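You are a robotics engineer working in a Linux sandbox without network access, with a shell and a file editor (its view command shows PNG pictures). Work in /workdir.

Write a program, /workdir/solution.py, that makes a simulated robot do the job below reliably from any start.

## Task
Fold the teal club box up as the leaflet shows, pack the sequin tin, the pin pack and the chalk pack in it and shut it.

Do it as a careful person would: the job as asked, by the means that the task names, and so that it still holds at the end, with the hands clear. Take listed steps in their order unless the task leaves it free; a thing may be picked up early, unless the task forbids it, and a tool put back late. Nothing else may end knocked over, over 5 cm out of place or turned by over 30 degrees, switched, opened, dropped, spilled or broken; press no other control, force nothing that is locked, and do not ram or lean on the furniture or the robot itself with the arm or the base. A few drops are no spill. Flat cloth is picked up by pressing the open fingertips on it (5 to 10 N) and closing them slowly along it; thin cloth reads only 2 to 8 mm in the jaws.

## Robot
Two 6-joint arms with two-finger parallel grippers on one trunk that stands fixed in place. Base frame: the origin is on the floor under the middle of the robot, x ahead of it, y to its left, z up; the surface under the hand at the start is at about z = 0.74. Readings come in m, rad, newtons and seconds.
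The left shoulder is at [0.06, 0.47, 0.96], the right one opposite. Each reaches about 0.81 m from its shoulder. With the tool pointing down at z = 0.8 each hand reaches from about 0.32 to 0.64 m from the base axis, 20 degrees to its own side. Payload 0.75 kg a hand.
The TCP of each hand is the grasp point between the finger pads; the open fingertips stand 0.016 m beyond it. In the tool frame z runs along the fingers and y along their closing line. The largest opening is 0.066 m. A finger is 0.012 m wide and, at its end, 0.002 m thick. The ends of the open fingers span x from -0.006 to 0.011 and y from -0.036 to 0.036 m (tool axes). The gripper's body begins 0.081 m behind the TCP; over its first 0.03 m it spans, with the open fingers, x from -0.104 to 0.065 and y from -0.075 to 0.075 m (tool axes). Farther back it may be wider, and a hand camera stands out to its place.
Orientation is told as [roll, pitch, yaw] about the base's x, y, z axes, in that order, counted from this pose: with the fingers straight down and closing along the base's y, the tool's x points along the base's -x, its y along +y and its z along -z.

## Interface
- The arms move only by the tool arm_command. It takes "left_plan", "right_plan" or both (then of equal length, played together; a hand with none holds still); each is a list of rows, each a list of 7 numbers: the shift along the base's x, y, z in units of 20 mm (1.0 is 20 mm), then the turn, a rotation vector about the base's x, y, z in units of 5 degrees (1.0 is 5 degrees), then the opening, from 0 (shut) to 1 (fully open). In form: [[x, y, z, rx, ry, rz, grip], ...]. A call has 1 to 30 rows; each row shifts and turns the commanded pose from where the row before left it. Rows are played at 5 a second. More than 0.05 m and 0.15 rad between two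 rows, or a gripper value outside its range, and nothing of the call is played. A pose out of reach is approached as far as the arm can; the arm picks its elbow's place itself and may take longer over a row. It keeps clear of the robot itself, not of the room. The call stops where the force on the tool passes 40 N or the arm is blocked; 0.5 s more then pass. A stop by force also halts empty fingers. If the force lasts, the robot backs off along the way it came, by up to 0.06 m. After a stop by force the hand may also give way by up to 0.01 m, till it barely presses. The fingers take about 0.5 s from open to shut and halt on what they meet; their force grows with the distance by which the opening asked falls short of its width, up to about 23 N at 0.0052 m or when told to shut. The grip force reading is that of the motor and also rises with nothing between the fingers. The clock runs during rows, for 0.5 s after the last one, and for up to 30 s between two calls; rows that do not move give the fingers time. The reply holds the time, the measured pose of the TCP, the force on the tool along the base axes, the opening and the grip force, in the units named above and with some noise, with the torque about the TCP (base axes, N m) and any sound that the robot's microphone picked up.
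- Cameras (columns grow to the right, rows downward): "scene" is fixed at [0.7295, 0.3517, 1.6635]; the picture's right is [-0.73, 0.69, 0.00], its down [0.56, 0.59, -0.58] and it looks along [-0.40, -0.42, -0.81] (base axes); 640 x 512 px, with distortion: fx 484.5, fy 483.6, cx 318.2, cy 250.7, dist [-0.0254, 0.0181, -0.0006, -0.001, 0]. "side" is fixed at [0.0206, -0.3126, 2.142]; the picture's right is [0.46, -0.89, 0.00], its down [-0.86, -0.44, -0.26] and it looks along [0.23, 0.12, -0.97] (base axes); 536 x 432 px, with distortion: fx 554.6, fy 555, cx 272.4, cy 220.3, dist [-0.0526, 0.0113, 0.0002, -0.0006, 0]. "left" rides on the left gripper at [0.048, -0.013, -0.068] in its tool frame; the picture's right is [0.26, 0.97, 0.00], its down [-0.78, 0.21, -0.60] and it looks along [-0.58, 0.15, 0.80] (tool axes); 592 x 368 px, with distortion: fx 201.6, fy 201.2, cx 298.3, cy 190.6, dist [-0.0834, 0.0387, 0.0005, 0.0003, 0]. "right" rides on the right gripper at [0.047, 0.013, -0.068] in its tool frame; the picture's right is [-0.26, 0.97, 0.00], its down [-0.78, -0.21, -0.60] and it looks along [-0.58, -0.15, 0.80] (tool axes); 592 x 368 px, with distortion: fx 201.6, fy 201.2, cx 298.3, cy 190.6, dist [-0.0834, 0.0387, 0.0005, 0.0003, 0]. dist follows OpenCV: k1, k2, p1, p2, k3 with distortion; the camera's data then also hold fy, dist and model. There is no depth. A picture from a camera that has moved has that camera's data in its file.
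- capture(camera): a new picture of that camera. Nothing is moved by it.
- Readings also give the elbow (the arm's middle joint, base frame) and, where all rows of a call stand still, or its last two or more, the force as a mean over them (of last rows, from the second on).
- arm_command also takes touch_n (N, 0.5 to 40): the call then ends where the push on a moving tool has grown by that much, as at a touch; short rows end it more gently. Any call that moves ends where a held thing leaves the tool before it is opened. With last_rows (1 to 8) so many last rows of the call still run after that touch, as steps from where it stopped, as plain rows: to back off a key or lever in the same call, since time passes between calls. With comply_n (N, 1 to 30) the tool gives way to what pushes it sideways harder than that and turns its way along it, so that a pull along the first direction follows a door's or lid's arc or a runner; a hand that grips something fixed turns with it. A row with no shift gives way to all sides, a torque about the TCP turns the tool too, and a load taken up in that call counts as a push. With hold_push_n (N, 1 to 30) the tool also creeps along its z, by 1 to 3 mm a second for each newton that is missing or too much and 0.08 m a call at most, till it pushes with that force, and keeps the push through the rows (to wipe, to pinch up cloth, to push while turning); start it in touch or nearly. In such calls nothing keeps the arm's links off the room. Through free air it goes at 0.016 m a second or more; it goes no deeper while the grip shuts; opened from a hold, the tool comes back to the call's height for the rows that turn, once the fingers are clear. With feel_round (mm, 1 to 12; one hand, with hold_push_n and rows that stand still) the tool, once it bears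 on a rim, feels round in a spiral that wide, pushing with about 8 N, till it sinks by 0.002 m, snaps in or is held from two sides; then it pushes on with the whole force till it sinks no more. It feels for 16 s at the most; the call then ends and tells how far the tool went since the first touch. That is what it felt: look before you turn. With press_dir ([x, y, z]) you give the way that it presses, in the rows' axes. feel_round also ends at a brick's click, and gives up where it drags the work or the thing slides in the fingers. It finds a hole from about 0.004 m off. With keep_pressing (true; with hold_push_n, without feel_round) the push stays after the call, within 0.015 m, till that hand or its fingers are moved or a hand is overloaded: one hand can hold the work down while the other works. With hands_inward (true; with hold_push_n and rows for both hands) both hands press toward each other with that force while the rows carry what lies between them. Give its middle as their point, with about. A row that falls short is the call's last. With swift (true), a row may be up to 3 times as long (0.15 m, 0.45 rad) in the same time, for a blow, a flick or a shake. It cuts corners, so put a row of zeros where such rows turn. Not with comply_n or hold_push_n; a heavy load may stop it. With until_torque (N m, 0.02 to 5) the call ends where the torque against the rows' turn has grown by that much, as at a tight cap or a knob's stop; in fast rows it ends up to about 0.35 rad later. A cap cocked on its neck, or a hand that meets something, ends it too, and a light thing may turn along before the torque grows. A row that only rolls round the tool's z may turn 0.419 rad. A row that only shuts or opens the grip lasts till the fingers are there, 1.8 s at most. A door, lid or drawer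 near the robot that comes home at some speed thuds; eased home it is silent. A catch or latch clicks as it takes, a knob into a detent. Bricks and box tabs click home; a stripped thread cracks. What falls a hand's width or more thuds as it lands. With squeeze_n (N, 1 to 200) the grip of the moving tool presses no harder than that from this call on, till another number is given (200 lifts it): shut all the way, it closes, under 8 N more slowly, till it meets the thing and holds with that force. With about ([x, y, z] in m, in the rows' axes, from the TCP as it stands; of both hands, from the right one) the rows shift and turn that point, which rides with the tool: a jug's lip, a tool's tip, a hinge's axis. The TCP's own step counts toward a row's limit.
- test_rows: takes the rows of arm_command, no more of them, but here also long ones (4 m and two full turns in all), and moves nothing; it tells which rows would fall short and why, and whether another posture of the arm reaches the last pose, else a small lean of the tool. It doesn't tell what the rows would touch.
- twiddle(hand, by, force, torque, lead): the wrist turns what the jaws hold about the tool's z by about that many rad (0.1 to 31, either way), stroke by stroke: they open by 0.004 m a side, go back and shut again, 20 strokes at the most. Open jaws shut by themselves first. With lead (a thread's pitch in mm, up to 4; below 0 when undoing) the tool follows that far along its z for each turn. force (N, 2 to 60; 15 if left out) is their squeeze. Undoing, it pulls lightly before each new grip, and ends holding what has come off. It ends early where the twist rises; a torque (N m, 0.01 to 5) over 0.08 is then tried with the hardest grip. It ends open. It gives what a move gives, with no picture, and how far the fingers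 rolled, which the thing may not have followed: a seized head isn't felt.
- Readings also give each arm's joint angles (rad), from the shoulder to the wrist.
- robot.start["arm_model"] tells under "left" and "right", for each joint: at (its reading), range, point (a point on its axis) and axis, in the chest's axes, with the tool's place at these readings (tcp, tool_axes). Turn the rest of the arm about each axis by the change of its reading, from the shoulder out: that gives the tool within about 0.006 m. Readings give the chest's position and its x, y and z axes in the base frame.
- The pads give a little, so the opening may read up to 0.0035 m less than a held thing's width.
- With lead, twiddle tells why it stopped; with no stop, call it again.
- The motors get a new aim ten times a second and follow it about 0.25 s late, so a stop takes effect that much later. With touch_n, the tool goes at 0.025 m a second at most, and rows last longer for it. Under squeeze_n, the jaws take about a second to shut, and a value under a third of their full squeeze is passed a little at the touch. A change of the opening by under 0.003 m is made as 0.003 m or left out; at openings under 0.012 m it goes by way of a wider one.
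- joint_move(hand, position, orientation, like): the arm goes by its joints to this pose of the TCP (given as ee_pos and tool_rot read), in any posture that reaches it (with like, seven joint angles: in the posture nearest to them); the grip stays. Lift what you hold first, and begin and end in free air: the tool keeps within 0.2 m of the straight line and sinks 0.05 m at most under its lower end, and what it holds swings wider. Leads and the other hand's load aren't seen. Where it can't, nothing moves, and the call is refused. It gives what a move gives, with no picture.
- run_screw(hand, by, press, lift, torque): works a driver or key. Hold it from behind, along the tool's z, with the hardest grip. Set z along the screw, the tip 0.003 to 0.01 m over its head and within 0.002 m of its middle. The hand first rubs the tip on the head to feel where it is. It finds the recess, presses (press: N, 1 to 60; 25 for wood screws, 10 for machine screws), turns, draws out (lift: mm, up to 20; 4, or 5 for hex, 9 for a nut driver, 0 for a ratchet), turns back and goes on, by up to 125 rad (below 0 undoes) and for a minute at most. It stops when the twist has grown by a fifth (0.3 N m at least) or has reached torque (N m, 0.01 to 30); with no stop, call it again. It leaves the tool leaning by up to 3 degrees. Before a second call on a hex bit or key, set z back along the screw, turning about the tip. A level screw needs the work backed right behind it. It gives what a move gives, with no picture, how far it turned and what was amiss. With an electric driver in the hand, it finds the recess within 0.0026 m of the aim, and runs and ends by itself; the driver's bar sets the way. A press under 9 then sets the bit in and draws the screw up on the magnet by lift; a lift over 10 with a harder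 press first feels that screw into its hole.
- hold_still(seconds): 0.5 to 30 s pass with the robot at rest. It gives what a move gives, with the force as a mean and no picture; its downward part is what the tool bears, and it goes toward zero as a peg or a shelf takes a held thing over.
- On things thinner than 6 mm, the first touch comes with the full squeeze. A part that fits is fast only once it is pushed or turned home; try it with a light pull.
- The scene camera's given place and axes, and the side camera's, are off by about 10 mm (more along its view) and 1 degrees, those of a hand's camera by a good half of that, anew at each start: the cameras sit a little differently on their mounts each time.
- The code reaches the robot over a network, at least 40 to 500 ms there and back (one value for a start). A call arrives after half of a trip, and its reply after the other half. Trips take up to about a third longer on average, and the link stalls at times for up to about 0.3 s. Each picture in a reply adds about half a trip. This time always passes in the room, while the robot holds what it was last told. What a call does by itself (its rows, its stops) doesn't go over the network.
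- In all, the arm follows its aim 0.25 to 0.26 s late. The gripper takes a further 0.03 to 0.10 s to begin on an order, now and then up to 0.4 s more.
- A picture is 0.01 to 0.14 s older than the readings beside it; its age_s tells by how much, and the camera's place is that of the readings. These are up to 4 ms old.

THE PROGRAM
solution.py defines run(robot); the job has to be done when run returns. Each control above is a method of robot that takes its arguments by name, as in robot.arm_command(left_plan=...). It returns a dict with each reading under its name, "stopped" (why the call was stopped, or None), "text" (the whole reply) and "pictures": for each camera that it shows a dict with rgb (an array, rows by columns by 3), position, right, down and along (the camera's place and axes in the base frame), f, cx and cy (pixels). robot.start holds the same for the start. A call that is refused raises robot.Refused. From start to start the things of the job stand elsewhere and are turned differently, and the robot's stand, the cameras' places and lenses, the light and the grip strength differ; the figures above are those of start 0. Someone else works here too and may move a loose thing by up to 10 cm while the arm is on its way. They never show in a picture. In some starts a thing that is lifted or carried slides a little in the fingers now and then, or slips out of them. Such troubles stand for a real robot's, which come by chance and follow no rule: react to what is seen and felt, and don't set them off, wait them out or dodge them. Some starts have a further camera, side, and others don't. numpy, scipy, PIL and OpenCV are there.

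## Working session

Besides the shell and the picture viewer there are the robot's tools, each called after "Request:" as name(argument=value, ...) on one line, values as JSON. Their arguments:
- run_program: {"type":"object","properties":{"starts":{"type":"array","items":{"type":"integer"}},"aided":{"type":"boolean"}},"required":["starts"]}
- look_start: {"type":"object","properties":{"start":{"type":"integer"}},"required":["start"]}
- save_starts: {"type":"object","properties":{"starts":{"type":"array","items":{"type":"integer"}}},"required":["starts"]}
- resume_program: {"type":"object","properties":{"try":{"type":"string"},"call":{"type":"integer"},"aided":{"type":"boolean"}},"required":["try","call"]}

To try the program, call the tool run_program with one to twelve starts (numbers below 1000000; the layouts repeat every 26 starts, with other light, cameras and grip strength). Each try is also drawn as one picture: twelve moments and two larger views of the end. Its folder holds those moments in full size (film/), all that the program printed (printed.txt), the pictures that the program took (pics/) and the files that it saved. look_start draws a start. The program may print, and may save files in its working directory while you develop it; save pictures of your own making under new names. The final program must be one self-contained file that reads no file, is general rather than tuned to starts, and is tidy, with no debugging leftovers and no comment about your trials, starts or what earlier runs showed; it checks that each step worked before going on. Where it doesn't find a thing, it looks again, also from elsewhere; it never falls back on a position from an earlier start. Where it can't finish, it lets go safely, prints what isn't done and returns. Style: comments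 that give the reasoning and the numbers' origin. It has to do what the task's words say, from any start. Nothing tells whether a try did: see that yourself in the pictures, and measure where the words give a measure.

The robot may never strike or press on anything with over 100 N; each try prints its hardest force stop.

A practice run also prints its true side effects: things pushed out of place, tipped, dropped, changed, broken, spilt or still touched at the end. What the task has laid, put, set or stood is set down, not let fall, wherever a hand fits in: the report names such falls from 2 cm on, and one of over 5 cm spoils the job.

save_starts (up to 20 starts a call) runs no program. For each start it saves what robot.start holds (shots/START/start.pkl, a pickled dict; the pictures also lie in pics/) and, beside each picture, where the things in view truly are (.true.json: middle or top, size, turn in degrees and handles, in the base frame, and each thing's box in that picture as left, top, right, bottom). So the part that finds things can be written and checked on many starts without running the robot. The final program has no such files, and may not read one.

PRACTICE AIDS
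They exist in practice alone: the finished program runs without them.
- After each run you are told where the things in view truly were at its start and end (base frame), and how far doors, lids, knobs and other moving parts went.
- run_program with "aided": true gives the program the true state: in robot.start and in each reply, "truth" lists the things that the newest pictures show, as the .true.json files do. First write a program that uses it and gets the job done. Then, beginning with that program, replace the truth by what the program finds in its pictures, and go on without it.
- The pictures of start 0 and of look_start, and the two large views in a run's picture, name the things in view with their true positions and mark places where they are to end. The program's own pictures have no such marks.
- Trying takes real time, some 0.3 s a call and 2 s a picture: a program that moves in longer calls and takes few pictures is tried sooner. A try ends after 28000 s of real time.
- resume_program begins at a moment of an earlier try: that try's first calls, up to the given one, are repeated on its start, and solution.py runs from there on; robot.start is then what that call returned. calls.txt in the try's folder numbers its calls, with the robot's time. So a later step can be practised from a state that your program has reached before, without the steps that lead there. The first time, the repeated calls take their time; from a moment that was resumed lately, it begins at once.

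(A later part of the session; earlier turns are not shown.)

```bash
cd /workdir/dev; cat b_rig.py c_box.py e_plan.py
```

```text
class Trouble(Exception):
    """A step could not be done; the text tells which."""


class Path:
    """What one arm does row by row: its true joint angles, the torques it exerts there, and the jaws' opening."""

    def __init__(self, q, opening, torque=0.):
        self.q = np.atleast_2d(q)
        self.opening = np.broadcast_to(opening, len(self.q))
        self.torque = np.broadcast_to(torque, self.q.shape)

    def __len__(self):
        return len(self.q)

    def __add__(self, other):
        return Path(np.r_[self.q, other.q], np.r_[self.opening, other.opening], np.r_[self.torque, other.torque])

    def __getitem__(self, rows):
        return Path(self.q[rows], self.opening[rows], self.torque[rows])

    def held(self, rows):
        """The same with its last row kept up for so many more."""
        return self[np.minimum(np.arange(len(self) + rows), len(self) - 1)]


def pad(finger, opening):
    """The tip of the finger on the tool's +y (1) or -y side (-1), or the point between the tips (0)."""
    return FINGERTIP + np.multiply.outer(np.multiply(finger, opening), vec(0, .5, 0))


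def camera_axes(picture):
    """A camera's right, down and along, made exactly square again after their rounding."""
    left, _, right = np.linalg.svd(np.column_stack([picture['right'], picture['down'], picture['along']]))
    return left @ right


class Arm(Chain):
    """One arm with what is known of its errors. Its q is the true posture; its aim is in the readings' terms."""

    def __init__(self, name, reading):
        super().__init__(name)
        self.zero = np.zeros(6)       # true joint angles less the readings
        self.mount = np.zeros(6)      # the hand camera's true place and turn less the given ones, in tool axes
        self.read(reading)
        picture = reading['pictures'][name]
        self.camera = (vec(*picture['position']) - self.read_place) @ self.read_axes, self.read_axes.T @ camera_axes(picture)
        self.load = None              # points on what the jaws carry, in tool axes
        self.aim = self.read_place, DOWN
        self.aim_doubt = vec(1, 0)    # how much of the next miss is put down to the aim's place and to its turn
        self.goal = Path(self.q, FULL_OPENING)
        self.heading = np.zeros(6)    # the way each joint last went, against its friction
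        self.trim = np.zeros(6)

    def read(self, reading):
        self.read_place = vec(*reading[self.name + '_ee_pos'])
        self.read_axes = Rotation.from_euler('xyz', reading[self.name + '_tool_rot']).as_matrix() @ DOWN
        self.opening = reading[self.name + '_opening']
        self.force = vec(*reading[self.name + '_force'])

    @property
    def q(self):
        return self.solve(self.read_place, self.read_axes) + self.zero

    def postures(self, points, axes, opening, finger=0):
        """Joint angles at which a fingertip has its lowest corner at the points."""
        corner = np.abs(axes[..., 2, :2]) @ TIP_HALF[:, None] * UP
        return self.solve(points + corner - (axes @ pad(finger, opening)[..., None])[..., 0], axes)

    def trace(self, points, axes, opening, force=ZERO, finger=0):
        """The path on which a fingertip passes the points and pushes with that force."""
        points = np.atleast_2d(points)
        q = self.postures(points, np.broadcast_to(axes, (len(points), 3, 3)), opening, finger)
        return Path(q, opening, self.torques(q, force, pad(finger, opening)))

    def tip(self, finger=0):
        """Where a fingertip's lowest corner is now."""
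        return self.point(self.q, pad(finger, self.opening)) - np.abs(self.pose(self.q)[1][2, :2]) @ TIP_HALF * UP

    def rows(self, path):
        """The rows of arm_command for a path. Each joint is aimed past its goal by its sag, its friction and the
        twist that the wanted torque takes."""
        aims = []
        for q, change, torque, weight in zip(path.q, np.diff(np.r_[self.goal.q, path.q], axis=0), path.torque,
                                             self.weight(path.q)):
            # In a joint that stands still the friction fades, and the lead against it would turn into a push.
            fading = .3 if torque.any() and np.abs(change).max() < 1e-5 else 1
            self.heading = np.clip(self.heading * fading + change / rad(.08), -1, 1)
            aims.append(q + torque / STIFFNESS + self.heading * (DEAD_BAND + LOAD_BAND * np.abs(weight)) - SAG * weight)
        places, axes = self.pose(aims - self.zero + self.trim)
        places, axes = np.r_[[self.aim[0]], places], np.r_[[self.aim[1]], axes]
        self.aim, self.goal = (places[-1], axes[-1]), path[-1:]
        return np.c_[np.diff(places, axis=0) / .02, deg(turn_between(axes[:-1], axes[1:])) / 5,
                     np.clip(path.opening / FULL_OPENING, 0, 1) * (self.load is None)]

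    def learn_aim(self):
        """The true aim is not told at the start or after a stop. A miss in free air shows how far off ours is."""
        (place, axes), (goal, goal_axes) = self.pose(self.q), self.pose(self.goal.q[-1])
        self.aim = (self.aim[0] + self.aim_doubt[0] * (place - goal),
                    spin(self.aim_doubt[1] * turn_between(goal_axes, axes)) @ self.aim[1])
        self.aim_doubt = np.maximum(self.aim_doubt / (1 + self.aim_doubt), .08)


class Rig:
    """Both arms."""

    def __init__(self, robot):
        self.robot = robot
        self.reply = robot.start
        self.arms = {name: Arm(name, robot.start) for name in ('left', 'right')}

    def other(self, arm):
        return self.arms['left' if arm.name == 'right' else 'right']

    def take(self, reply):
        self.reply = reply
        for arm in self.arms.values():
            arm.read(reply)

    def command(self, plans, **options):
        """Sends the arms' rows and tells whether all of them were played."""
        try:
            self.take(self.robot.arm_command(**{arm.name + '_plan': rows for arm, rows in plans.items()}, **options))
        except self.robot.Refused:
            log('REFUSED', sys.exc_info()[1])
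            return False
        stopped(self)
        return not self.reply['stopped'] and 'out of reach' not in self.reply['text']

    def play(self, paths):
        """Plays the arms' paths together and tells whether they ran to their end."""
        length = max(map(len, paths.values()))
        plans = {arm: arm.rows(path.held(length - len(path))) for arm, path in paths.items()}
        # A row may go 0.05 m and 0.15 rad, which is 2.5 and 1.72 in its units; longer ones are split.
        parts = np.ceil(np.max([np.maximum(norm(p[:, :3], axis=1) / 2.45, norm(p[:, 3:6], axis=1) / 1.68)
                                for p in plans.values()] + [np.ones(length)], axis=0)).astype(int)
        plans = {arm: np.repeat(np.c_[p[:, :6] / parts[:, None], p[:, 6]], parts, axis=0) for arm, p in plans.items()}
        for first in range(0, parts.sum(), 30):
            if not self.command({arm: plan[first:first + 30].tolist() for arm, plan in plans.items()}):
                for arm in self.arms.values():
                    arm.aim, arm.aim_doubt = (arm.read_place, arm.read_axes), vec(1, 1)
                    arm.goal = Path(arm.q, arm.goal.opening)
                return False
        return True

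    def jaws(self, arm, opening, **options):
        """Opens or shuts the jaws with the arm at rest."""
        row = [0] * 6 + [min(opening / FULL_OPENING, 1)]
        self.command({arm: [row, row]}, **options)
        arm.goal = Path(arm.goal.q, opening, arm.goal.torque)

    def settle(self, arm, within=.6 * MM, tries=3):
        """Brings an arm that is in free air onto its goal."""
        for _ in range(tries):
            miss = arm.goal.q[-1] - arm.q
            if norm(arm.point(arm.goal.q[-1]) - arm.point(arm.q)) < within:
                break
            # A joint that has to turn back must cross its dead band first.
            back = (np.abs(miss) > rad(.06)) & (miss * arm.heading < 0)
            arm.heading = np.where(back, np.sign(miss), arm.heading)
            arm.trim = arm.trim + np.where(back, -.3, .8) * miss
            self.play({arm: arm.goal})


def swing(first, last, opening, pace=1.):
    """The path straight through joint space; at pace 1 a row turns no joint by more than 0.09 rad, the wrist's roll by
    0.14 rad."""
    rows = np.ceil((np.abs(last - first) / vec(.08, .08, .09, .14, .12, .14)).max() / pace) + 1
    share = np.arange(1, rows + 1)[:, None] / rows
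    return Path(first + (last - first) * share, opening)


# ---------------------------------------------------------------- the box

CARD = 3 * MM


def mirrored(outline):
    return [(-x, y) for x, y in outline[::-1]]


def symmetric(half):
    return half + mirrored(half)


# The flat blank in mm, measured from pictures: x to its right, y toward the lid, the origin in the base's middle.
# Each panel has its parent, a point on its crease, the direction away from the crease, and its outline.
PANELS = {
    'base': (None, (0, 0), (0, 1), symmetric([(86.5, -81.6), (86.5, 81.6)])),
    'front': ('base', (0, -81.6), (0, -1), symmetric([(85, -129.6), (85, -81.6)])),
    'top': ('front', (0, -129.6), (0, -1), symmetric([(83, -136.4), (83, -129.6)])),
    'inner': ('top', (0, -136.4), (0, -1), symmetric([(30, -182.5), (32, -185), (63, -185), (65, -182.5),
                                                      (81.5, -182.5), (81.5, -136.4)])),
    'back': ('base', (0, 81.6), (0, 1), symmetric([(85, 81.6), (85, 129.6)])),
    'lid': ('back', (0, 129.6), (0, 1), symmetric([(82, 129.6), (82, 282.5)])),
    'flap': ('lid', (0, 282.5), (0, 1), symmetric([(77, 282.5), (65, 322)])),
    'right side': ('base', (86.5, 0), (1, 0), [(86.5, -78.3), (134.5, -78.3), (134.5, 78.3), (86.5, 78.3)]),
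    'right front ear': ('right side', (88.5, -78.3), (0, -1),
                        [(88.5, -78.3), (88.5, -137), (122.5, -137), (133, -118), (133, -78.3)]),
    'right back ear': ('right side', (88.5, 78.3), (0, 1),
                       [(88.5, 78.3), (133, 78.3), (133, 113), (122.5, 132), (88.5, 132)]),
    'right wing': ('lid', (82, 0), (1, 0),
                   [(82, 132.5), (91, 140), (101, 150), (112, 162), (121, 177), (121, 261), (82, 276.5)]),
}
PANELS.update({name.replace('right', 'left'): (parent.replace('right', 'left'), (-crease[0], crease[1]),
                                               (-away[0], away[1]), mirrored(outline))
               for name, (parent, crease, away, outline) in PANELS.items() if 'right' in name})
OUTLINES = {name: np.array(panel[3]) * MM for name, panel in PANELS.items()}
RANGES = {name: (-40, 124) if 'ear' in name else (0, 108 if name == 'inner' else 96) for name in PANELS}
HULLS = {name: (sides[:, :2], -sides[:, 2]) for name, outline in OUTLINES.items() for sides in [ConvexHull(outline).equations]}


class Box:
    """Where the box is (x, y of the base's middle, yaw in degrees) and how far each crease is folded (degrees)."""

    def __init__(self, state):
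        self.state = {name: 0. for name in PANELS} | state
        self.axes = about(2, rad(self.state['yaw']))
        self.middle = vec(self.state['x'], self.state['y'], TABLE + CARD / 2)
        self.pose = vec(*self.middle[:2], self.state['yaw'])
        self.frames = {'base': (self.axes, self.middle)}

    def changed(self, changes):
        return Box(self.state | changes)

    def change_to(self, pose):
        change = pose - self.pose
        return vec(*change[:2], (change[2] + 180) % 360 - 180)

    def frame(self, name):
        """Rotation and shift that take a panel from its place in the flat blank to the base frame."""
        if name not in self.frames:
            parent, crease, away, _ = PANELS[name]
            axes, shift = self.frame(parent)
            fold = about(1, -away[0] * rad(self.state[name])) if away[0] else about(0, away[1] * rad(self.state[name]))
            crease = vec(*crease, 0) * MM
            self.frames[name] = axes @ fold, shift + axes @ (crease - fold @ crease)
        return self.frames[name]

    @cached_property
    def stacks(self):
        """All panels' rotations and all their shifts."""
        return [np.array(stack) for stack in zip(*map(self.frame, PANELS))]

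    def at(self, name, x, y, z=0):
        """The point of a panel at x, y of the flat blank, z off the card's middle toward its inner face (mm)."""
        axes, shift = self.frame(name)
        return shift + axes @ vec(x, y, z) * MM

    def away(self, name):
        return self.frame(name)[0] @ vec(*PANELS[name][2], 0)

    def inward(self, name):
        return self.frame(name)[0][:, 2]

    def corners(self, name):
        axes, shift = self.frame(name)
        return OUTLINES[name] @ axes[:, :2].T + shift

    def solids(self):
        return [np.r_[self.corners(name) + self.inward(name) * CARD / 2, self.corners(name) - self.inward(name) * CARD / 2]
                for name in PANELS]

    def depth(self, eye, points):
        """Where the rays from the eye first meet the card, as a share of their way to the points."""
        least = np.full(len(points), np.inf)
        for name, (normals, limits) in HULLS.items():
            axes, shift = self.frame(name)
            start, rays = (eye - shift) @ axes, (points - eye) @ axes
            for face in CARD / 2, -CARD / 2:
                share = (face - start[2]) / (rays[:, 2] + 1e-12)
                inside = ((start[:2] + rays[:, :2] * share[:, None]) @ normals.T < limits).all(1)
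                least = np.where(inside & (share > 0), np.minimum(least, share), least)
        return least

    @cached_property
    def top(self):
        return max(self.corners(name)[:, 2].max() for name in PANELS) + CARD / 2

    def distance(self, points, names=PANELS):
        """Distance from the points to the nearest panel, each taken as the rectangle round it."""
        least = np.inf
        for name in names:
            axes, shift = self.frame(name)
            local = (points - shift) @ axes
            inside = np.clip(local, [*OUTLINES[name].min(0), -CARD / 2], [*OUTLINES[name].max(0), CARD / 2])
            least = np.minimum(least, norm(local - inside, axis=-1))
        return least


# The things to pack, in the task's order, with their length, width and height in mm.
SIZES = {'sequin tin': (50, 50, 20), 'pin pack': (62, 42, 20), 'chalk pack': (70, 36, 19)}


class Item:
    """One of the things to pack, lying flat at a pose (x, y, yaw in degrees) on a floor of that height."""

    def __init__(self, name, pose, floor=TABLE):
        self.name, self.pose, self.floor = name, vec(*pose), floor
        self.size = vec(*SIZES[name]) * MM
        self.round = self.size[0] == self.size[1]
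        self.axes = about(2, rad(pose[2]))
        self.middle = vec(*pose[:2], floor + self.size[2] / 2)

    def corners(self):
        """Points round its lower rim, then the same round its upper rim."""
        ring = [level(angle)[:2] for angle in range(0, 360, 15)] if self.round else [(1, 1), (-1, 1), (-1, -1), (1, -1)]
        return np.array([(x, y, z) for z in (-1, 1) for x, y in ring]) * self.size / 2 @ self.axes.T + self.middle

    def distance(self, points):
        x, y, z = np.moveaxis(np.abs((points - self.middle) @ self.axes), -1, 0)
        local = np.stack([np.hypot(x, y), 0 * y, z] if self.round else [x, y, z], -1)
        return norm(np.maximum(local - self.size / 2, 0), axis=-1)

    def offset(self, other):
        """How far another pose of it is from this one, at its worst corner."""
        turn = 0 if self.round else (other.pose[2] - self.pose[2] + 90) % 180 - 90
        return norm(other.middle - self.middle) + abs(rad(turn)) * self.size[0] / 2


# ---------------------------------------------------------------- planning the moves

PLATE_FRONT, PLATE_TOP = .185, .835
UPPER_ARM_BALLS = np.arange(len(BALL_RADII)) >= len(BALL_RADII) - len(LINK_SHARES)


def plate_gap(balls):
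    x, _, z = np.moveaxis(balls, -1, 0)
    return np.where(UPPER_ARM_BALLS, 1, np.hypot(np.maximum(x - PLATE_FRONT, 0), np.maximum(z - PLATE_TOP, 0))) - BALL_RADII


def bench_gap(balls):
    """Each ball's distance from the table, which the fingers may touch, and from the robot's plate."""
    return np.minimum(np.where(FINGERS, 1, balls[..., 2] - TABLE - BALL_RADII), plate_gap(balls))


class Room:
    """The bounds of the work place: the leaflet's leaning stand ahead, a wall to the right, and other people's things to
    the far left. They are drawn tight, so they are waived over any spot where an item has been seen lying free."""

    def __init__(self):
        self.free_spots = []

    def distance(self, points):
        x, y, z = np.moveaxis(points, -1, 0)
        leaflet = np.maximum((.60 - x) * .87 + (z - TABLE) * .5, np.abs(y + .12) - .30)
        least = np.min([leaflet, y + .62, np.max([.54 - x, .41 - y, z - .95], axis=0)], axis=0)
        for spot in self.free_spots:
            least = np.maximum(least, .095 - norm(points[..., :2] - spot, axis=-1))
        return least


def box_gap(balls, box):
    """Each ball's distance from the box; for those well above it, their height over it will do."""
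    gap = balls[..., 2] - box.top
    near = gap - BALL_RADII < .06
    gap[near] = box.distance(balls[near])
    return gap - BALL_RADII


def thing_gap(balls, things):
    return np.min([np.ones(balls.shape[:-1])] + [thing.distance(balls) - BALL_RADII for thing in things], axis=0)


def arm_gap(postures, swept):
    """For each of an arm's postures, given as balls, the least distance from all that the other arm sweeps."""
    radii = np.resize(BALL_RADII, swept.size // 3)
    gaps = (cdist(postures.reshape(-1, 3), swept.reshape(-1, 3)) - radii).min(1)
    return (gaps.reshape(postures.shape[:-1]) - BALL_RADII).min(-1)


class Way:
    """Row by row: where a fingertip is, its push, the jaws' opening, how far the hand has turned (a rotation vector),
    and the box as it should then stand."""

    def __init__(self, box, point, opening=0., force=ZERO, turn=ZERO):
        self.columns = [box], [point], [opening], [force], [turn]
        self.boxes, self.points, self.openings, self.forces, self.turns = self.columns

    def to(self, point=None, force=None, opening=None, box=None, turn=None, step=.012, rows=1):
        """Goes on evenly to these values, in so many rows at least; what isn't given stays."""
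        if point is not None:
            rows = max(rows, int(np.ceil(norm(point - self.points[-1]) / step)))
        for values, last in zip(self.columns[1:], (point, opening, force, turn)):
            values.extend(np.linspace(values[-1], values[-1] if last is None else last, rows + 1)[1:])
        self.boxes.extend([box or self.boxes[-1]] * rows)
        return self

    def by(self, shift, **others):
        return self.to(self.points[-1] + shift, **others)

    def onward(self):
        """A new way that begins where this one ends."""
        return Way(*(values[-1] for values in self.columns))

    def pieces(self, rows):
        for first in range(0, len(self.points) - 1, rows):
            piece = self.onward()
            for part, values in zip(piece.columns, self.columns):
                part[:] = values[first:first + rows + 1]
            yield piece

    def samples(self):
        """The ends and a row for about every 25 mm or 15 degrees."""
        moves = norm(np.diff(self.points, axis=0), axis=1) / .025 + norm(np.diff(self.turns, axis=0), axis=1) / rad(15)
        rows = {*np.unique(np.r_[0, np.cumsum(moves)] // 1, return_index=True)[1], len(moves)}
        return [tuple(values[row] for values in self.columns) for row in sorted(rows)]


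class Grip:
    """How a hand follows its ways: the tool's axes and which finger leads (see pad). The merit ranks the choices."""

    def __init__(self, arm, axes, finger=0, bias=0.):
        self.arm, self.axes, self.finger, self.bias = arm, axes, finger, bias
        self.ways, self.swept, self.merit = [], None, bias

    def path(self, way, shift=ZERO):
        return self.arm.trace(np.array(way.points) + shift, spin(np.array(way.turns)) @ self.axes, np.array(way.openings),
                              np.array(way.forces), self.finger)

    def tip(self):
        return self.arm.tip(self.finger)


def pad_grips(arm, outward, tilt, leans=(0,)):
    """Grips whose outer finger has its pad toward -outward and is tilted to reach under; they may lean sideways."""
    upright = tool_axes(leaning(-outward, tilt), outward)
    return [Grip(arm, upright @ about(1, rad(lean)) * vec(finger, finger, 1), finger, -abs(lean) * .008)
            for lean in leans for finger in (1, -1)]


def wall_grips(arm, across, leans):
    """Grips that take an upright wall between the jaws, leaning along it."""
    return [Grip(arm, tool_axes(leaning(np.cross(across, UP), lean), across * way), 0, -abs(lean) * .008)
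            for lean in leans for way in (1, -1)]


def tip_grips(arm, point, tilts):
    """Grips for the shut fingers' tip at any roll, leaning more or less away from the shoulder."""
    away = deg(np.arctan2(*(point - arm.shoulder)[1::-1]))
    return [Grip(arm, tool_axes(leaning(level(away + turn), tilt), level(away + turn + 90)) @ about(2, rad(roll)), 0,
                 (tilts[0] - tilt) * .008)
            for tilt in tilts for turn in (range(-75, 76, 25) if tilt else [0]) for roll in range(0, 360, 45)]


def rated(grips, ways, things, bare=FINGERS, meanwhile=()):
    """Those grips of one arm that can follow the ways. Ample room adds 1 to the merit, the least allowed adds 0.
    The balls marked as bare may touch the box. At the ways' end the hand also keeps clear of the boxes in meanwhile."""
    arm, samples = grips[0].arm, [sample for way in ways for sample in way.samples()]
    axes, fingers = np.array([grip.axes for grip in grips]), np.array([grip.finger for grip in grips])
    postures = np.array([arm.postures(point, spin(turn) @ axes, opening, fingers) for _, point, opening, _, turn in samples])
    ease = np.minimum(joint_room(postures).min(0) / .25, 1)
    able, swept = np.flatnonzero(ease > 0), []
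    if not able.size:
        return []
    ease, fingers = ease[able], fingers[able]
    for (box, _, opening, force, _), q in zip(samples, postures[:, able]):
        balls = arm.balls(q, opening)
        gap = np.minimum(bench_gap(balls) - .004, np.where(bare, 1, box_gap(balls, box) - .002))
        ease = np.min([ease, gap.min(-1) / .02, thing_gap(balls, things).min(-1) / .01], axis=0)
        if norm(force) > 5:
            # The robot refuses an aim that meets its own body, even where the hand never gets that far.
            aim = q + arm.torques(q, force, pad(fingers, opening)) / STIFFNESS
            swept.append(arm.balls(aim, opening))
            ease = np.min([ease, joint_room(aim) / .2, plate_gap(swept[-1]).min(-1) / .012], axis=0)
        swept.append(balls)
    for box in meanwhile:
        ease = np.minimum(ease, np.where(bare, 1, box_gap(balls, box) - .002).min(-1) / .02)
    for index, room, balls in zip(able, ease, np.swapaxes(swept, 0, 1)):
        grips[index].ways, grips[index].swept, grips[index].merit = ways, balls, grips[index].bias + room
    return [grips[index] for index in able[ease > 0]]


def best(grips, what):
    if not grips:
        raise Trouble(f'no hand reaches {what}')
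    return max(grips, key=lambda grip: grip.merit)


def crowding(gap):
    """The merit that two hands lose by coming closer to each other than 40 mm."""
    return min(0, (gap - .04) / .02) if gap > .012 else -np.inf


def best_pair(workers, holders, fit=lambda worker, holder: 0):
    """The working and the holding grip that have most merit together and keep clear of each other."""
    most, found = -np.inf, None
    for worker in sorted(workers, key=lambda grip: -grip.merit):
        merits = [(worker.merit + holder.merit + fit(worker, holder), holder) for holder in holders
                  if holder.arm is not worker.arm]
        merits.sort(key=lambda entry: -entry[0])
        for first in range(0, len(merits), 50):
            batch = [(merit, holder) for merit, holder in merits[first:first + 50] if merit > most]
            if not batch:
                break
            gaps = arm_gap(np.array([holder.swept[-2:] for _, holder in batch]), worker.swept).min(-1)
            for (merit, holder), gap in zip(batch, gaps):
                if merit + crowding(gap) > most:
                    most, found = merit + crowding(gap), (worker, holder)
    log('pair', len(workers), len(holders), round(most, 2), *([found[0].arm.name, round(found[0].merit, 2), round(found[1].merit, 2), arm_gap(found[1].swept[-1], found[0].swept) * 1000] if found else []))
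    if not found:
        raise Trouble('the hands cannot both reach the box')
    return found
```

```bash
cd /workdir/dev; cat f_hands.py f_watch.py j_job.py x_dbg.py t_job.py t_all.py dg.sh
```

```text
# ---------------------------------------------------------------- the hands at work

HOLD = 22           # N on the card: the table's friction then takes most of the other hand's push
SLIDE = 14          # N on the card for sliding it
ANY_SQUEEZE = 200   # lifts the limit on the grip
TABLE_FRICTION = .44
TILTS = 15, 28, 40  # degrees; a fingertip that leans further skids when it presses


class Hands(Rig):
    """Both arms with what is known of the things on the table."""

    def __init__(self, robot):
        super().__init__(robot)
        self.box = None
        self.room, self.items = Room(), {}
        self.holds = {}     # for a hand that presses on the box: its grip

    def obstacles(self, but=None):
        return [self.room] + [item for name, item in self.items.items() if name != but and item.floor == TABLE]

    def clearance(self, arm, path):
        """Row by row, how far a path keeps from everything else."""
        balls, other = arm.balls(path.q, path.opening), self.other(arm)
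        gaps = [bench_gap(balls), thing_gap(balls, self.obstacles()), balls[..., 2] - TABLE - BALL_RADII]
        if self.box:
            gaps.append(box_gap(balls, self.box))
        gap = np.minimum(np.min(gaps, axis=(0, 2)), arm_gap(balls, other.balls(other.q, other.opening)) - .01)
        if arm.load is not None:
            points = arm.point(path.q[:, None], arm.load)
            for distance in [thing.distance(points) for thing in [self.box, *self.obstacles()]] + [points[..., 2] - TABLE]:
                gap = np.minimum(gap, distance.min(1))
        return gap

    def home(self, arm):
        """High and to the hand's own side, out of the other hand's and the cameras' way."""
        return arm.postures(vec(.33, -.40, .93) * arm.mirror, DOWN, 0)

    def route(self, arm, goal, opening):
        """The shortest of some ways round that keeps 25 mm from everything, or else as far as its two ends do."""
        def raised(q, rise, back):
            place, axes = arm.pose(q)
            return arm.solve(place + UP * rise + unit((arm.shoulder - place) * vec(1, 1, 0)) * back, axes)

        start, home = arm.goal.q[-1], self.home(arm)
        detours = [[[]] + [[via] for via in (raised(q, rise, back) for rise in (.04, .09, .15, .21) for back in (0, .06))
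                           if joint_room(via) > -.1] for q in (start, goal)]
        routes = [[start, *out, *middle, *back, goal] for out in detours[0] for back in detours[1] for middle in ([], [home])]
        paths = sorted((sum((swing(a, b, opening) for a, b in zip(r[1:], r[2:])), swing(r[0], r[1], opening))
                        for r in routes), key=len)
        wanted = min(.025, self.clearance(arm, Path([start, goal], opening)).min() - .002)
        gaps = []
        for path in paths:
            gaps.append(self.clearance(arm, path).min())
            if gaps[-1] >= wanted:
                return path
        log('tight route', arm.name, max(gaps) * 1e3, wanted * 1e3)
        if max(gaps) < min(.004, wanted - .01):
            raise Trouble(f'the {arm.name} arm has no free way')
        return paths[np.argmax(gaps)]

    def go(self, arm, goal, opening):
        """Takes an arm through free air to a posture."""
        arm.trim = np.zeros(6)
        for _ in range(3):
            if self.play({arm: self.route(arm, goal, opening)}):
                return arm.learn_aim()
        raise Trouble(f'the {arm.name} arm was stopped on its way')

    def park(self, *arms):
        for arm in arms or self.arms.values():
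            self.let_go(arm)
            if np.abs(arm.goal.q[-1] - self.home(arm)).max() > .01:
                self.go(arm, self.home(arm), arm.goal.opening[-1])

    def approach(self, grip):
        """Brings the hand to the start of its first way; the other hand makes room if it has to."""
        first, other = grip.path(grip.ways[0])[:1], self.other(grip.arm)
        if other not in self.holds and arm_gap(other.balls(other.q, other.opening), grip.swept) < .05:
            self.park(other)
        self.go(grip.arm, first.q[0], first.opening[0])

    def follow(self, grip, way, shift=ZERO):
        """Follows a way and returns how far from its end the fingertip is left. A hand that presses down pushes back."""
        paths = {grip.arm: grip.path(way, shift)[1:]}
        for arm, hold in self.holds.items():
            if hold and arm is not grip.arm:
                forces = -UP * HOLD - np.array(way.forces[1:]) * vec(.5, .5, 0)
                paths[arm] = Path(np.repeat(arm.goal.q, len(forces), 0), 0., arm.torques(arm.goal.q, forces))
        if not self.play(paths):
            raise Trouble(f'the {grip.arm.name} hand was stopped')
        return grip.tip() - way.points[-1] - shift

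    def holding_grips(self, spots, arms, meanwhile):
        """All grips with which a hand can press on one of the spots (panel, x, y) of the box that lie flat."""
        found = []
        for arm, spot in product(arms, spots):
            point = self.box.at(*spot) + UP * CARD / 2
            if point[2] < TABLE + .008:
                point[2] = TABLE + CARD
                way = Way(self.box, point + UP * .07).to(point + UP * .004, step=.015).to(point).to(force=-UP * HOLD, rows=3)
                found += rated(tip_grips(arm, point, TILTS), [way], self.obstacles(), TIPS, meanwhile)
        return found

    def let_go(self, *arms):
        for arm in arms or self.arms.values():
            grip = self.holds.pop(arm, None)
            if grip:
                self.play({arm: grip.path(Way(self.box, arm.tip()).by(UP * .002).by(UP * .066, step=.02))})

    def withdraw(self):
        """After a step has broken off, each hand that is near something opens a little and backs out along its fingers."""
        self.holds.clear()
        for arm in self.arms.values():
            arm.load, opening = None, min(arm.opening + .012 * (arm.opening > .002), FULL_OPENING)
            self.jaws(arm, opening, squeeze_n=ANY_SQUEEZE)
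            if self.clearance(arm, Path(arm.q, opening))[0] < .02:
                place, axes = arm.pose(arm.q)
                out = place + steps(0, .07, .01)[:, None] * unit(UP * .5 - axes[:, 2])
                self.play({arm: Path(arm.solve(out, np.broadcast_to(axes, (len(out), 3, 3))), opening)})


# ---------------------------------------------------------------- looking

SIGHT = unit(vec(-.22, 0, 1))       # in tool axes, the middle of what a hand's camera sees beyond the fingertips


class Watcher(Hands):

    def __init__(self, robot):
        super().__init__(robot)
        self.wood, self.sought_from = np.zeros(MAP_SHAPE, bool), []

    def view(self, camera):
        reply = self.robot.capture(camera=camera)
        keep(self, reply, camera)
        return View(reply['pictures'][camera], self.arms.values(), self.arms.get(camera))

    def fixed_views(self):
        return [self.view(camera) for camera in ('scene', 'side') if camera in self.robot.start['pictures']]

    def view_from(self, arm, posture):
        self.go(arm, posture, FULL_OPENING)
        return self.view(arm.name)

    def outlooks(self, arm, targets, distances, tilts):
        """Easy postures in free air from which the hand's camera looks at one of the targets."""
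        lines = [-UP] + [leaning(level(heading), tilt) for tilt in tilts for heading in range(0, 360, 30)]
        turns = np.array([tool_axes(line, level(roll)) for line in lines for roll in range(0, 360, 30)])
        axes = turns @ tool_axes(SIGHT, vec(0, 1, 0)).T
        q = np.concatenate([arm.solve(target - turns[..., 2] * distance - axes @ arm.camera[0], axes)
                            for target in targets for distance in distances])
        q = q[(joint_room(q) > .25) & (np.abs(q[:, 3]) < 1.2) & (np.abs(q[:, 5]) < 2.2)]
        return q[self.clearance(arm, Path(q, FULL_OPENING)) > .05]

    def varied_views(self, arm, targets, count):
        """Pictures of the targets from postures that are as unlike each other as can be."""
        q, chosen, weights = self.outlooks(arm, targets, [.29], [28]), [self.home(arm)], vec(2, 2, 2, 1, 1.5, .6)
        for _ in range(min(count, len(q))):
            chosen.append(q[cdist(q * weights, chosen * weights).min(1).argmax()])
        return [self.view_from(arm, posture) for posture in sorted(chosen[1:], key=lambda posture: posture[5])]

    def face(self, arm, points, unlike=(), distances=(.24, .30, .36)):
        """Takes a hand to where its camera shows the most of the points, and large, and returns the camera's place.
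        It keeps to its own side, and away from the places in unlike."""
        middle = (points.min(0) + points.max(0)) / 2
        q = np.r_[self.outlooks(arm, [middle], distances, (20, 35, 50)), [self.home(arm)]]
        place, axes = arm.pose(q)
        place = place + axes @ arm.camera[0]
        rays = unit(points - place[:, None]) @ axes
        x, y, z = np.moveaxis(rays @ arm.camera[1], -1, 0)
        fingers = (arm.balls(q[0], FULL_OPENING)[FINGERS] - place[0]) @ axes[0]
        hidden = (rays @ fingers.T > np.sqrt(np.sum(fingers ** 2, 1) - (BALL_RADII[FINGERS] + .004) ** 2)).any(-1)
        # The picture reaches 1.45 to the sides and 0.9 up and down (tangents).
        shown = (np.abs(x) < 1.35 * z) & (np.abs(y) < .83 * z) & ~hidden
        merit = shown.mean(1) ** 2 * np.sqrt(np.abs(place - middle)[:, 2]) / norm(place - middle, axis=1)
        merit -= .03 * norm(q - arm.q, axis=1) + 8 * np.maximum(.09 - place[:, 1] * -arm.mirror[1] - middle[1] * arm.mirror[1], 0)
        for other in unlike:
            merit -= 8 * np.maximum(.16 - norm(place - other, axis=1), 0)
        self.go(arm, q[merit.argmax()], FULL_OPENING)
        return place[merit.argmax()]

    def look(self, expected={}, arms=None):
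        """Finds the box and its creases anew from two pictures, or from more if they don't agree with one another."""
        arms = arms or sorted(self.arms.values(), key=lambda arm: norm(arm.tip() - self.box.middle))
        self.let_go(*arms)
        places, box = [], self.box
        for turn in 12, 45, 180:
            # The base and the panels that were worked on count most.
            points, views = np.concatenate([box.changed(expected).corners(name) for name in [*PANELS, *['base', *expected] * 3]]), []
            for arm in arms:
                places.append(self.face(arm, points, places[-2:]))
                views += [self.view(arm.name)] * (arms[0] is arms[1])
            views = views or [self.view(arm.name) for arm in arms]
            box, share = recognise(self.past_items(views), box, expected, turn)
            looked(self, box, share, expected)
            if share > .62:
                self.box = box
                return self.notice(views)
        raise Trouble('the box is not to be recognised')

    def past_items(self, views):
        for view, item in product(views, self.items.values()):
            view.ignore(item.corners())
        return views

    def confirm(self, arm):
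        """Makes sure, just before a hand touches the box, that it is still where it was seen."""
        view = self.view(arm.name)
        if arm.load is not None:
            view.ignore(arm.point(arm.q, arm.load))
        wrong = Edges(*self.past_items([view]), self.box).contradicted()
        log('confirm', wrong.sum(), len(wrong))
        if wrong.sum() > len(wrong) * .3 + 4:
            raise Trouble('the box has been moved')

    def notice(self, views):
        """Takes note of the items and the bare wood in the pictures. An item that is missing at its place is forgotten."""
        for name in SIZES:
            fit, item = max((spot(view, name, self.box) for view in views), key=lambda match: match[0])
            known = self.items.get(name)
            if fit > (.3 if known and item and known.offset(item) < .015 else .38):
                self.items[name] = item
                noticed(self, item, fit)
            elif known and any(view.shows(known.middle + UP * .01 + (known.corners() - known.middle) * vec(1, 1, 0), self.box) for view in views):
                log('lost', name, fit)
                del self.items[name]
        self.note_wood(views)

    def note_wood(self, views):
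        for view in views:
            self.wood |= (view.laid_flat(view.wooden) > .5) & view.resolves(MAP_POINTS)

    def search(self, name):
        """The item as last seen; if it isn't known, the hands look for it over their halves of the table, from ever new
        places, and at whatever looks like it to the fixed cameras."""
        for attempt, arm in product(range(3), self.arms.values()):
            if name in self.items:
                break
            self.let_go()
            area = np.array(list(product((.25, .42, .58), (-.6, -.45, -.3, -.15, 0), [TABLE]))) * arm.mirror
            if attempt:
                self.park()
                fit, guess = max((spot(view, name, self.box) for view in self.fixed_views()), key=lambda match: match[0])
                if fit > .15 and guess.pose[1] * arm.mirror[1] < .05:
                    area = guess.corners()
            self.sought_from.append(self.face(arm, area, self.sought_from[-2 * attempt:][:2 * attempt], (.30, .36, .42)))
            self.notice([self.view(arm.name)])
            self.park(arm)
        if name not in self.items:
            raise Trouble(f'the {name} was not found')
        return self.items[name]

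    def bare(self, spots, item):
        """Which spots have nothing but wood, or this item, within 45 mm. Specks of up to 6 mm are the pictures' grain."""
        wood = cv2.medianBlur(np.uint8(self.wood | (item.distance(MAP_POINTS) < .015)), 3)
        room = cv2.distanceTransform(wood, cv2.DIST_L2, 5) * CELL
        return map_coordinates(room, ((spots[:, :2] - MAP_CORNER) / CELL).T, order=0) > .045

    def survey(self):
        """Finds the flat blank, roughly with the fixed cameras, and then calibrates both arms on it. If it has been moved
        meanwhile, the pictures don't belong together."""
        def roughly():
            self.park()
            return locate(self.fixed_views(), Box({'x': .42, 'y': -.05, 'yaw': 0}), range(-180, 180, 5))

        for _ in range(3):
            blank, views = roughly(), []
            log('rough', blank.pose * [1e3, 1e3, 1])
            for arm in self.arms.values():
                views += self.varied_views(arm, [blank.at('base', 0, y) for y in (-70, 60, 190)], 8)
                self.park(arm)
            if norm(roughly().at('lid', 0, 130) - blank.at('lid', 0, 130)) < .018:
                self.box = calibrate(views, blank)
            if self.box:
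                self.note_wood(views)
                return self.look()
        raise Trouble('the flat box was not found')


# ---------------------------------------------------------------- the job

class Job(Shutter):

    def fold_box(self):
        """The leaflet's steps. The wings and the flap are creased before the back wall is raised, since only a lid that
        lies on the table can be held while they are."""
        sides = ('right', 'left') if self.lid_left else ('left', 'right')
        for side in sides:
            self.fold_side(side)
        mark(self, 'sides')
        for end, side in product(('back', 'front'), sides):
            self.fold_ear(f'{side} {end} ear')
        mark(self, 'ears')
        self.fold_front()
        mark(self, 'front')
        for side in sides:
            self.fold_ear(f'{side} back ear')
        self.fold_flap()
        for side in sides:
            self.fold_wing(side)
        mark(self, 'wings')
        self.fold_back()
        mark(self, 'back')

    def pack_all(self):
        """Packs the items in the task's order; a second round takes up any that a later one has pushed astray."""
        for name in [*SIZES] * 2:
            self.pack(name)

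    def finish(self):
        """Takes the hands away, and makes sure that the lid stays shut by itself."""
        self.park()
        self.take(self.robot.hold_still(seconds=8))
        self.look(SHUT)
        self.shut()
        self.park()


def run(robot):
    job = Job(robot)
    work = [('finding the box', job.survey), ('making room for the box', job.clear_table), ('folding the box', job.fold_box),
            ('packing it', job.pack_all), ('shutting it', job.shut), ('checking that it stays shut', job.finish)]
    for number, (_, step) in enumerate(work):
        try:
            step()
        except Trouble as trouble:
            print(f'Gave up: {trouble}. Not done: {", ".join(name for name, _ in work[number:])}.')
            job.withdraw()
            with suppress(Trouble):
                job.park()
            return
    print('The box is folded, packed and shut.')
import builtins, pickle, time, os, sys
_f = open('out.txt', 'w')
np.set_printoptions(precision=1, suppress=True, linewidth=220)
def log(*a, **k): builtins.print(*[round(float(x), 2) if isinstance(x, float) else x for x in a], **k, file=_f, flush=True)
def odd(r): return [l[:200] for l in r['text'].split('\n') if not l.startswith(('stops so', 'left_', 'right_', 'chest', 'time', 'left joints', 'right joints'))] or ''
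NAMES = {n: n for n in PANELS if n != 'base'} | {'front': 'front wall', 'top': 'wall top', 'inner': 'inner wall', 'back': 'back wall', 'flap': 'lid flap', 'left wing': 'left lid wing', 'right wing': 'right lid wing'}
TRUTH = {}
def truth(r):
    TRUTH.update({t['name'].replace('teal club box ', ''): t for t in r.get('truth') or []}); return TRUTH
def true_box(r):
    T = truth(r)
    if 'teal club box' not in T: return None
    b = T['teal club box']; now = {t['name'].replace('teal club box ', '') for t in r.get('truth') or []}
    st = {n: T[m]['now'] for n, m in NAMES.items() if m in T} | {'x': b['centre'][0], 'y': b['centre'][1], 'yaw': b['yaw']}
    use = [n for n in NAMES if NAMES[n] in now and PANELS[n][0] == 'base']
    if use:
        def res(x):
            B = Box(st | dict(zip(('x', 'y', 'yaw'), x)))
            return np.concatenate([(B.at(n, *PANELS[n][1]) - T[NAMES[n]]['pivot'])[:2] for n in use] + [x[:2] - b['centre'][:2], [(x[2] - b['yaw']) * .001]])
        st |= dict(zip(('x', 'y', 'yaw'), least_squares(res, [st['x'], st['y'], st['yaw']], x_scale=[.001, .001, 1]).x))
    return Box(st)
def say(rig, tag, arm, names=(), last=[None]):
    finger = getattr(arm, 'finger', 0); arm = getattr(arm, 'arm', arm)
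    T = truth(rig.reply); B = true_box(rig.reply) or rig.box; g = arm.goal; tip = pad(finger, g.opening[-1]); loc = lambda p: (p - B.middle) @ B.axes * 1000 + [0, 0, 1.5]
    c = lambda v: ' '.join('%.1f' % x for x in v); now = vec(B.state['x'] * 1000, B.state['y'] * 1000, B.state['yaw'], T.get('teal club box', {}).get('tilt', 0))
    moved = last[0] is None or np.abs(now - last[0]).max() > 1.4
    if moved: last[0] = now
    log(tag, '%.0fs' % rig.reply['time_s'], arm.name[0], 'tip', c(loc(arm.tip(finger))), '| miss', c(loc(arm.point(arm.q, pad(finger, arm.opening))) - loc(arm.point(g.q[-1], tip))), '| F', ' '.join('%.0f' % x for x in arm.force @ B.axes), '|', c([B.state[n] for n in names]), *(['| box', c(now)] if moved else []), *odd(rig.reply))
class Counted:
    def __init__(self, robot, n=0): self._r, self.n, self.start, self.Refused = robot, n, robot.start, robot.Refused
    def __getattr__(self, k):
        f = getattr(self._r, k)
        def call(**a): self.n += 1; return f(**a)
        return call
class _P(pickle.Pickler):
    def persistent_id(self, o):
        if isinstance(o, type) and globals().get(o.__name__) is o and o.__module__ == __name__: return o.__name__
        if isinstance(o, Counted): return 'robot'
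class _U(pickle.Unpickler):
    def persistent_load(self, k): return self.robot if k == 'robot' else globals()[k]
def mark(job, name):
    reply, job.reply = job.reply, None
    with open(name + '.ckpt', 'wb') as f: _P(f).dump((job.robot.n, TRUTH, job))
    job.reply = reply; log('=== mark', name, 'call', job.robot.n, '%.0fs' % reply['time_s'])
def restore(robot, run, name):
    u = _U(open('/workdir/runs/%s/%s.ckpt' % (run, name), 'rb')); u.robot = Counted(robot); u.robot.n, T, job = u.load(); TRUTH.update(T); job.take(robot.start); return job
SHOWN = []
def keep(job, reply, camera):
    truth(reply); SHOWN.extend(reply.get('truth') or []); p = dict(reply['pictures'][camera]); p['rgb'] = cv2.imencode('.png', p['rgb'])[1]
    with open('views.pkl', 'ab') as f: pickle.dump(dict(kind='view', camera=camera, n=getattr(job.robot, 'n', 0), t=job.reply['time_s'], picture=p, truth=reply.get('truth'), arms={n: dict(vars(a)) | {'goal': None} for n, a in job.arms.items()}, box=job.box and job.box.state, items={n: (i.pose, i.floor) for n, i in job.items.items()}), f)
def short(k): return ''.join(w[0] for w in k.split()) if ' ' in k else k
def stopped(rig):
    if rig.reply['stopped'] or 'out of reach' in rig.reply['text']: log('STOP call', rig.robot.n, (rig.reply['stopped'] or str(odd(rig.reply)))[:130])
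def looked(job, box, share, expected, last={}):
    T = {t['name'].replace('teal club box ', ''): t for t in SHOWN}; B = true_box({'truth': list(SHOWN)}) if 'teal club box' in T else None; SHOWN.clear()
    tr = {n: T[m]['now'] for n, m in NAMES.items() if m in T}
    log('box c%d %.0fs q%.0f' % (job.robot.n, job.reply['time_s'], share * 100), '%.0f %.0f %.1f' % (*box.pose[:2] * 1e3, box.pose[2]), *(['(%.0f %.0f %.1f)' % tuple(B.change_to(box.pose) * [1e3, 1e3, 1])] if B else []),
        ' '.join('%s %.0f' % (short(k), box.state[k]) + ('/%.0f' % tr[k] if abs(tr.get(k, box.state[k]) - box.state[k]) > 3 else '') for k in PANELS if k in expected or abs(last.get(k, 0) - box.state[k]) > 5 or abs(tr.get(k, box.state[k]) - box.state[k]) > 6))
    last.update(box.state)
    with open('views.pkl', 'ab') as f: pickle.dump(dict(kind='look', before=job.box.state, expected=expected, true=(B or box).state | tr, found=box.state), f)
def noticed(job, item, fit, last={}):
    t = TRUTH.get(item.name)
    if item.name not in last or last[item.name].offset(item) > .005: log('item', item.name[:3], '%.0f' % (fit * 100), item.pose * [1e3, 1e3, 1], *([(item.pose - [*t['centre'][:2], t['yaw']]) * [1e3, 1e3, 1], t['tilt']] if t else []))
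    last[item.name] = item
def whole(job, first=0, last=9):
    parts=[lambda:(job.survey(),[log(a.name,deg(a.zero),a.mount[:3]*1e3,deg(a.mount[3:])) for a in job.arms.values()],mark(job,'surveyed')),
           lambda:(job.clear_table(),mark(job,'cleared')),job.fold_box,lambda:(job.pack_all(),mark(job,'packed')),job.shut,job.finish]
    for part in parts[first:last]: part()
    log('DONE cpu',time.process_time(),'wall',time.time()-T0)
T0=time.time()
def run(robot):
    try: main(robot)
    except Trouble as e: log('TROUBLE', e)
    except Exception:
        import traceback; log(traceback.format_exc())
def main(robot): truth(robot.start); whole(Job(Counted(robot)))
#!/bin/sh
# digest: dg.sh RUN
for d in /workdir/runs/$1_start*; do echo "## ${d##*_}: $(grep -c '^box' $d/out.txt) looks, $(grep '^===' $d/out.txt | tail -1)"; grep -h "^STOP\|^SETBACK\|^TROUBLE\|^DONE\|Error\|^REFUSED\|^lost\|^pinched\|^grip" $d/out.txt | cut -c1-${2:-100} | sed 's/ tip .*//; s/The call was stopped//' | uniq -c | awk '{$1=($1>1?$1"x":""); printf "%s;", $0} END{print ""}'; done
```

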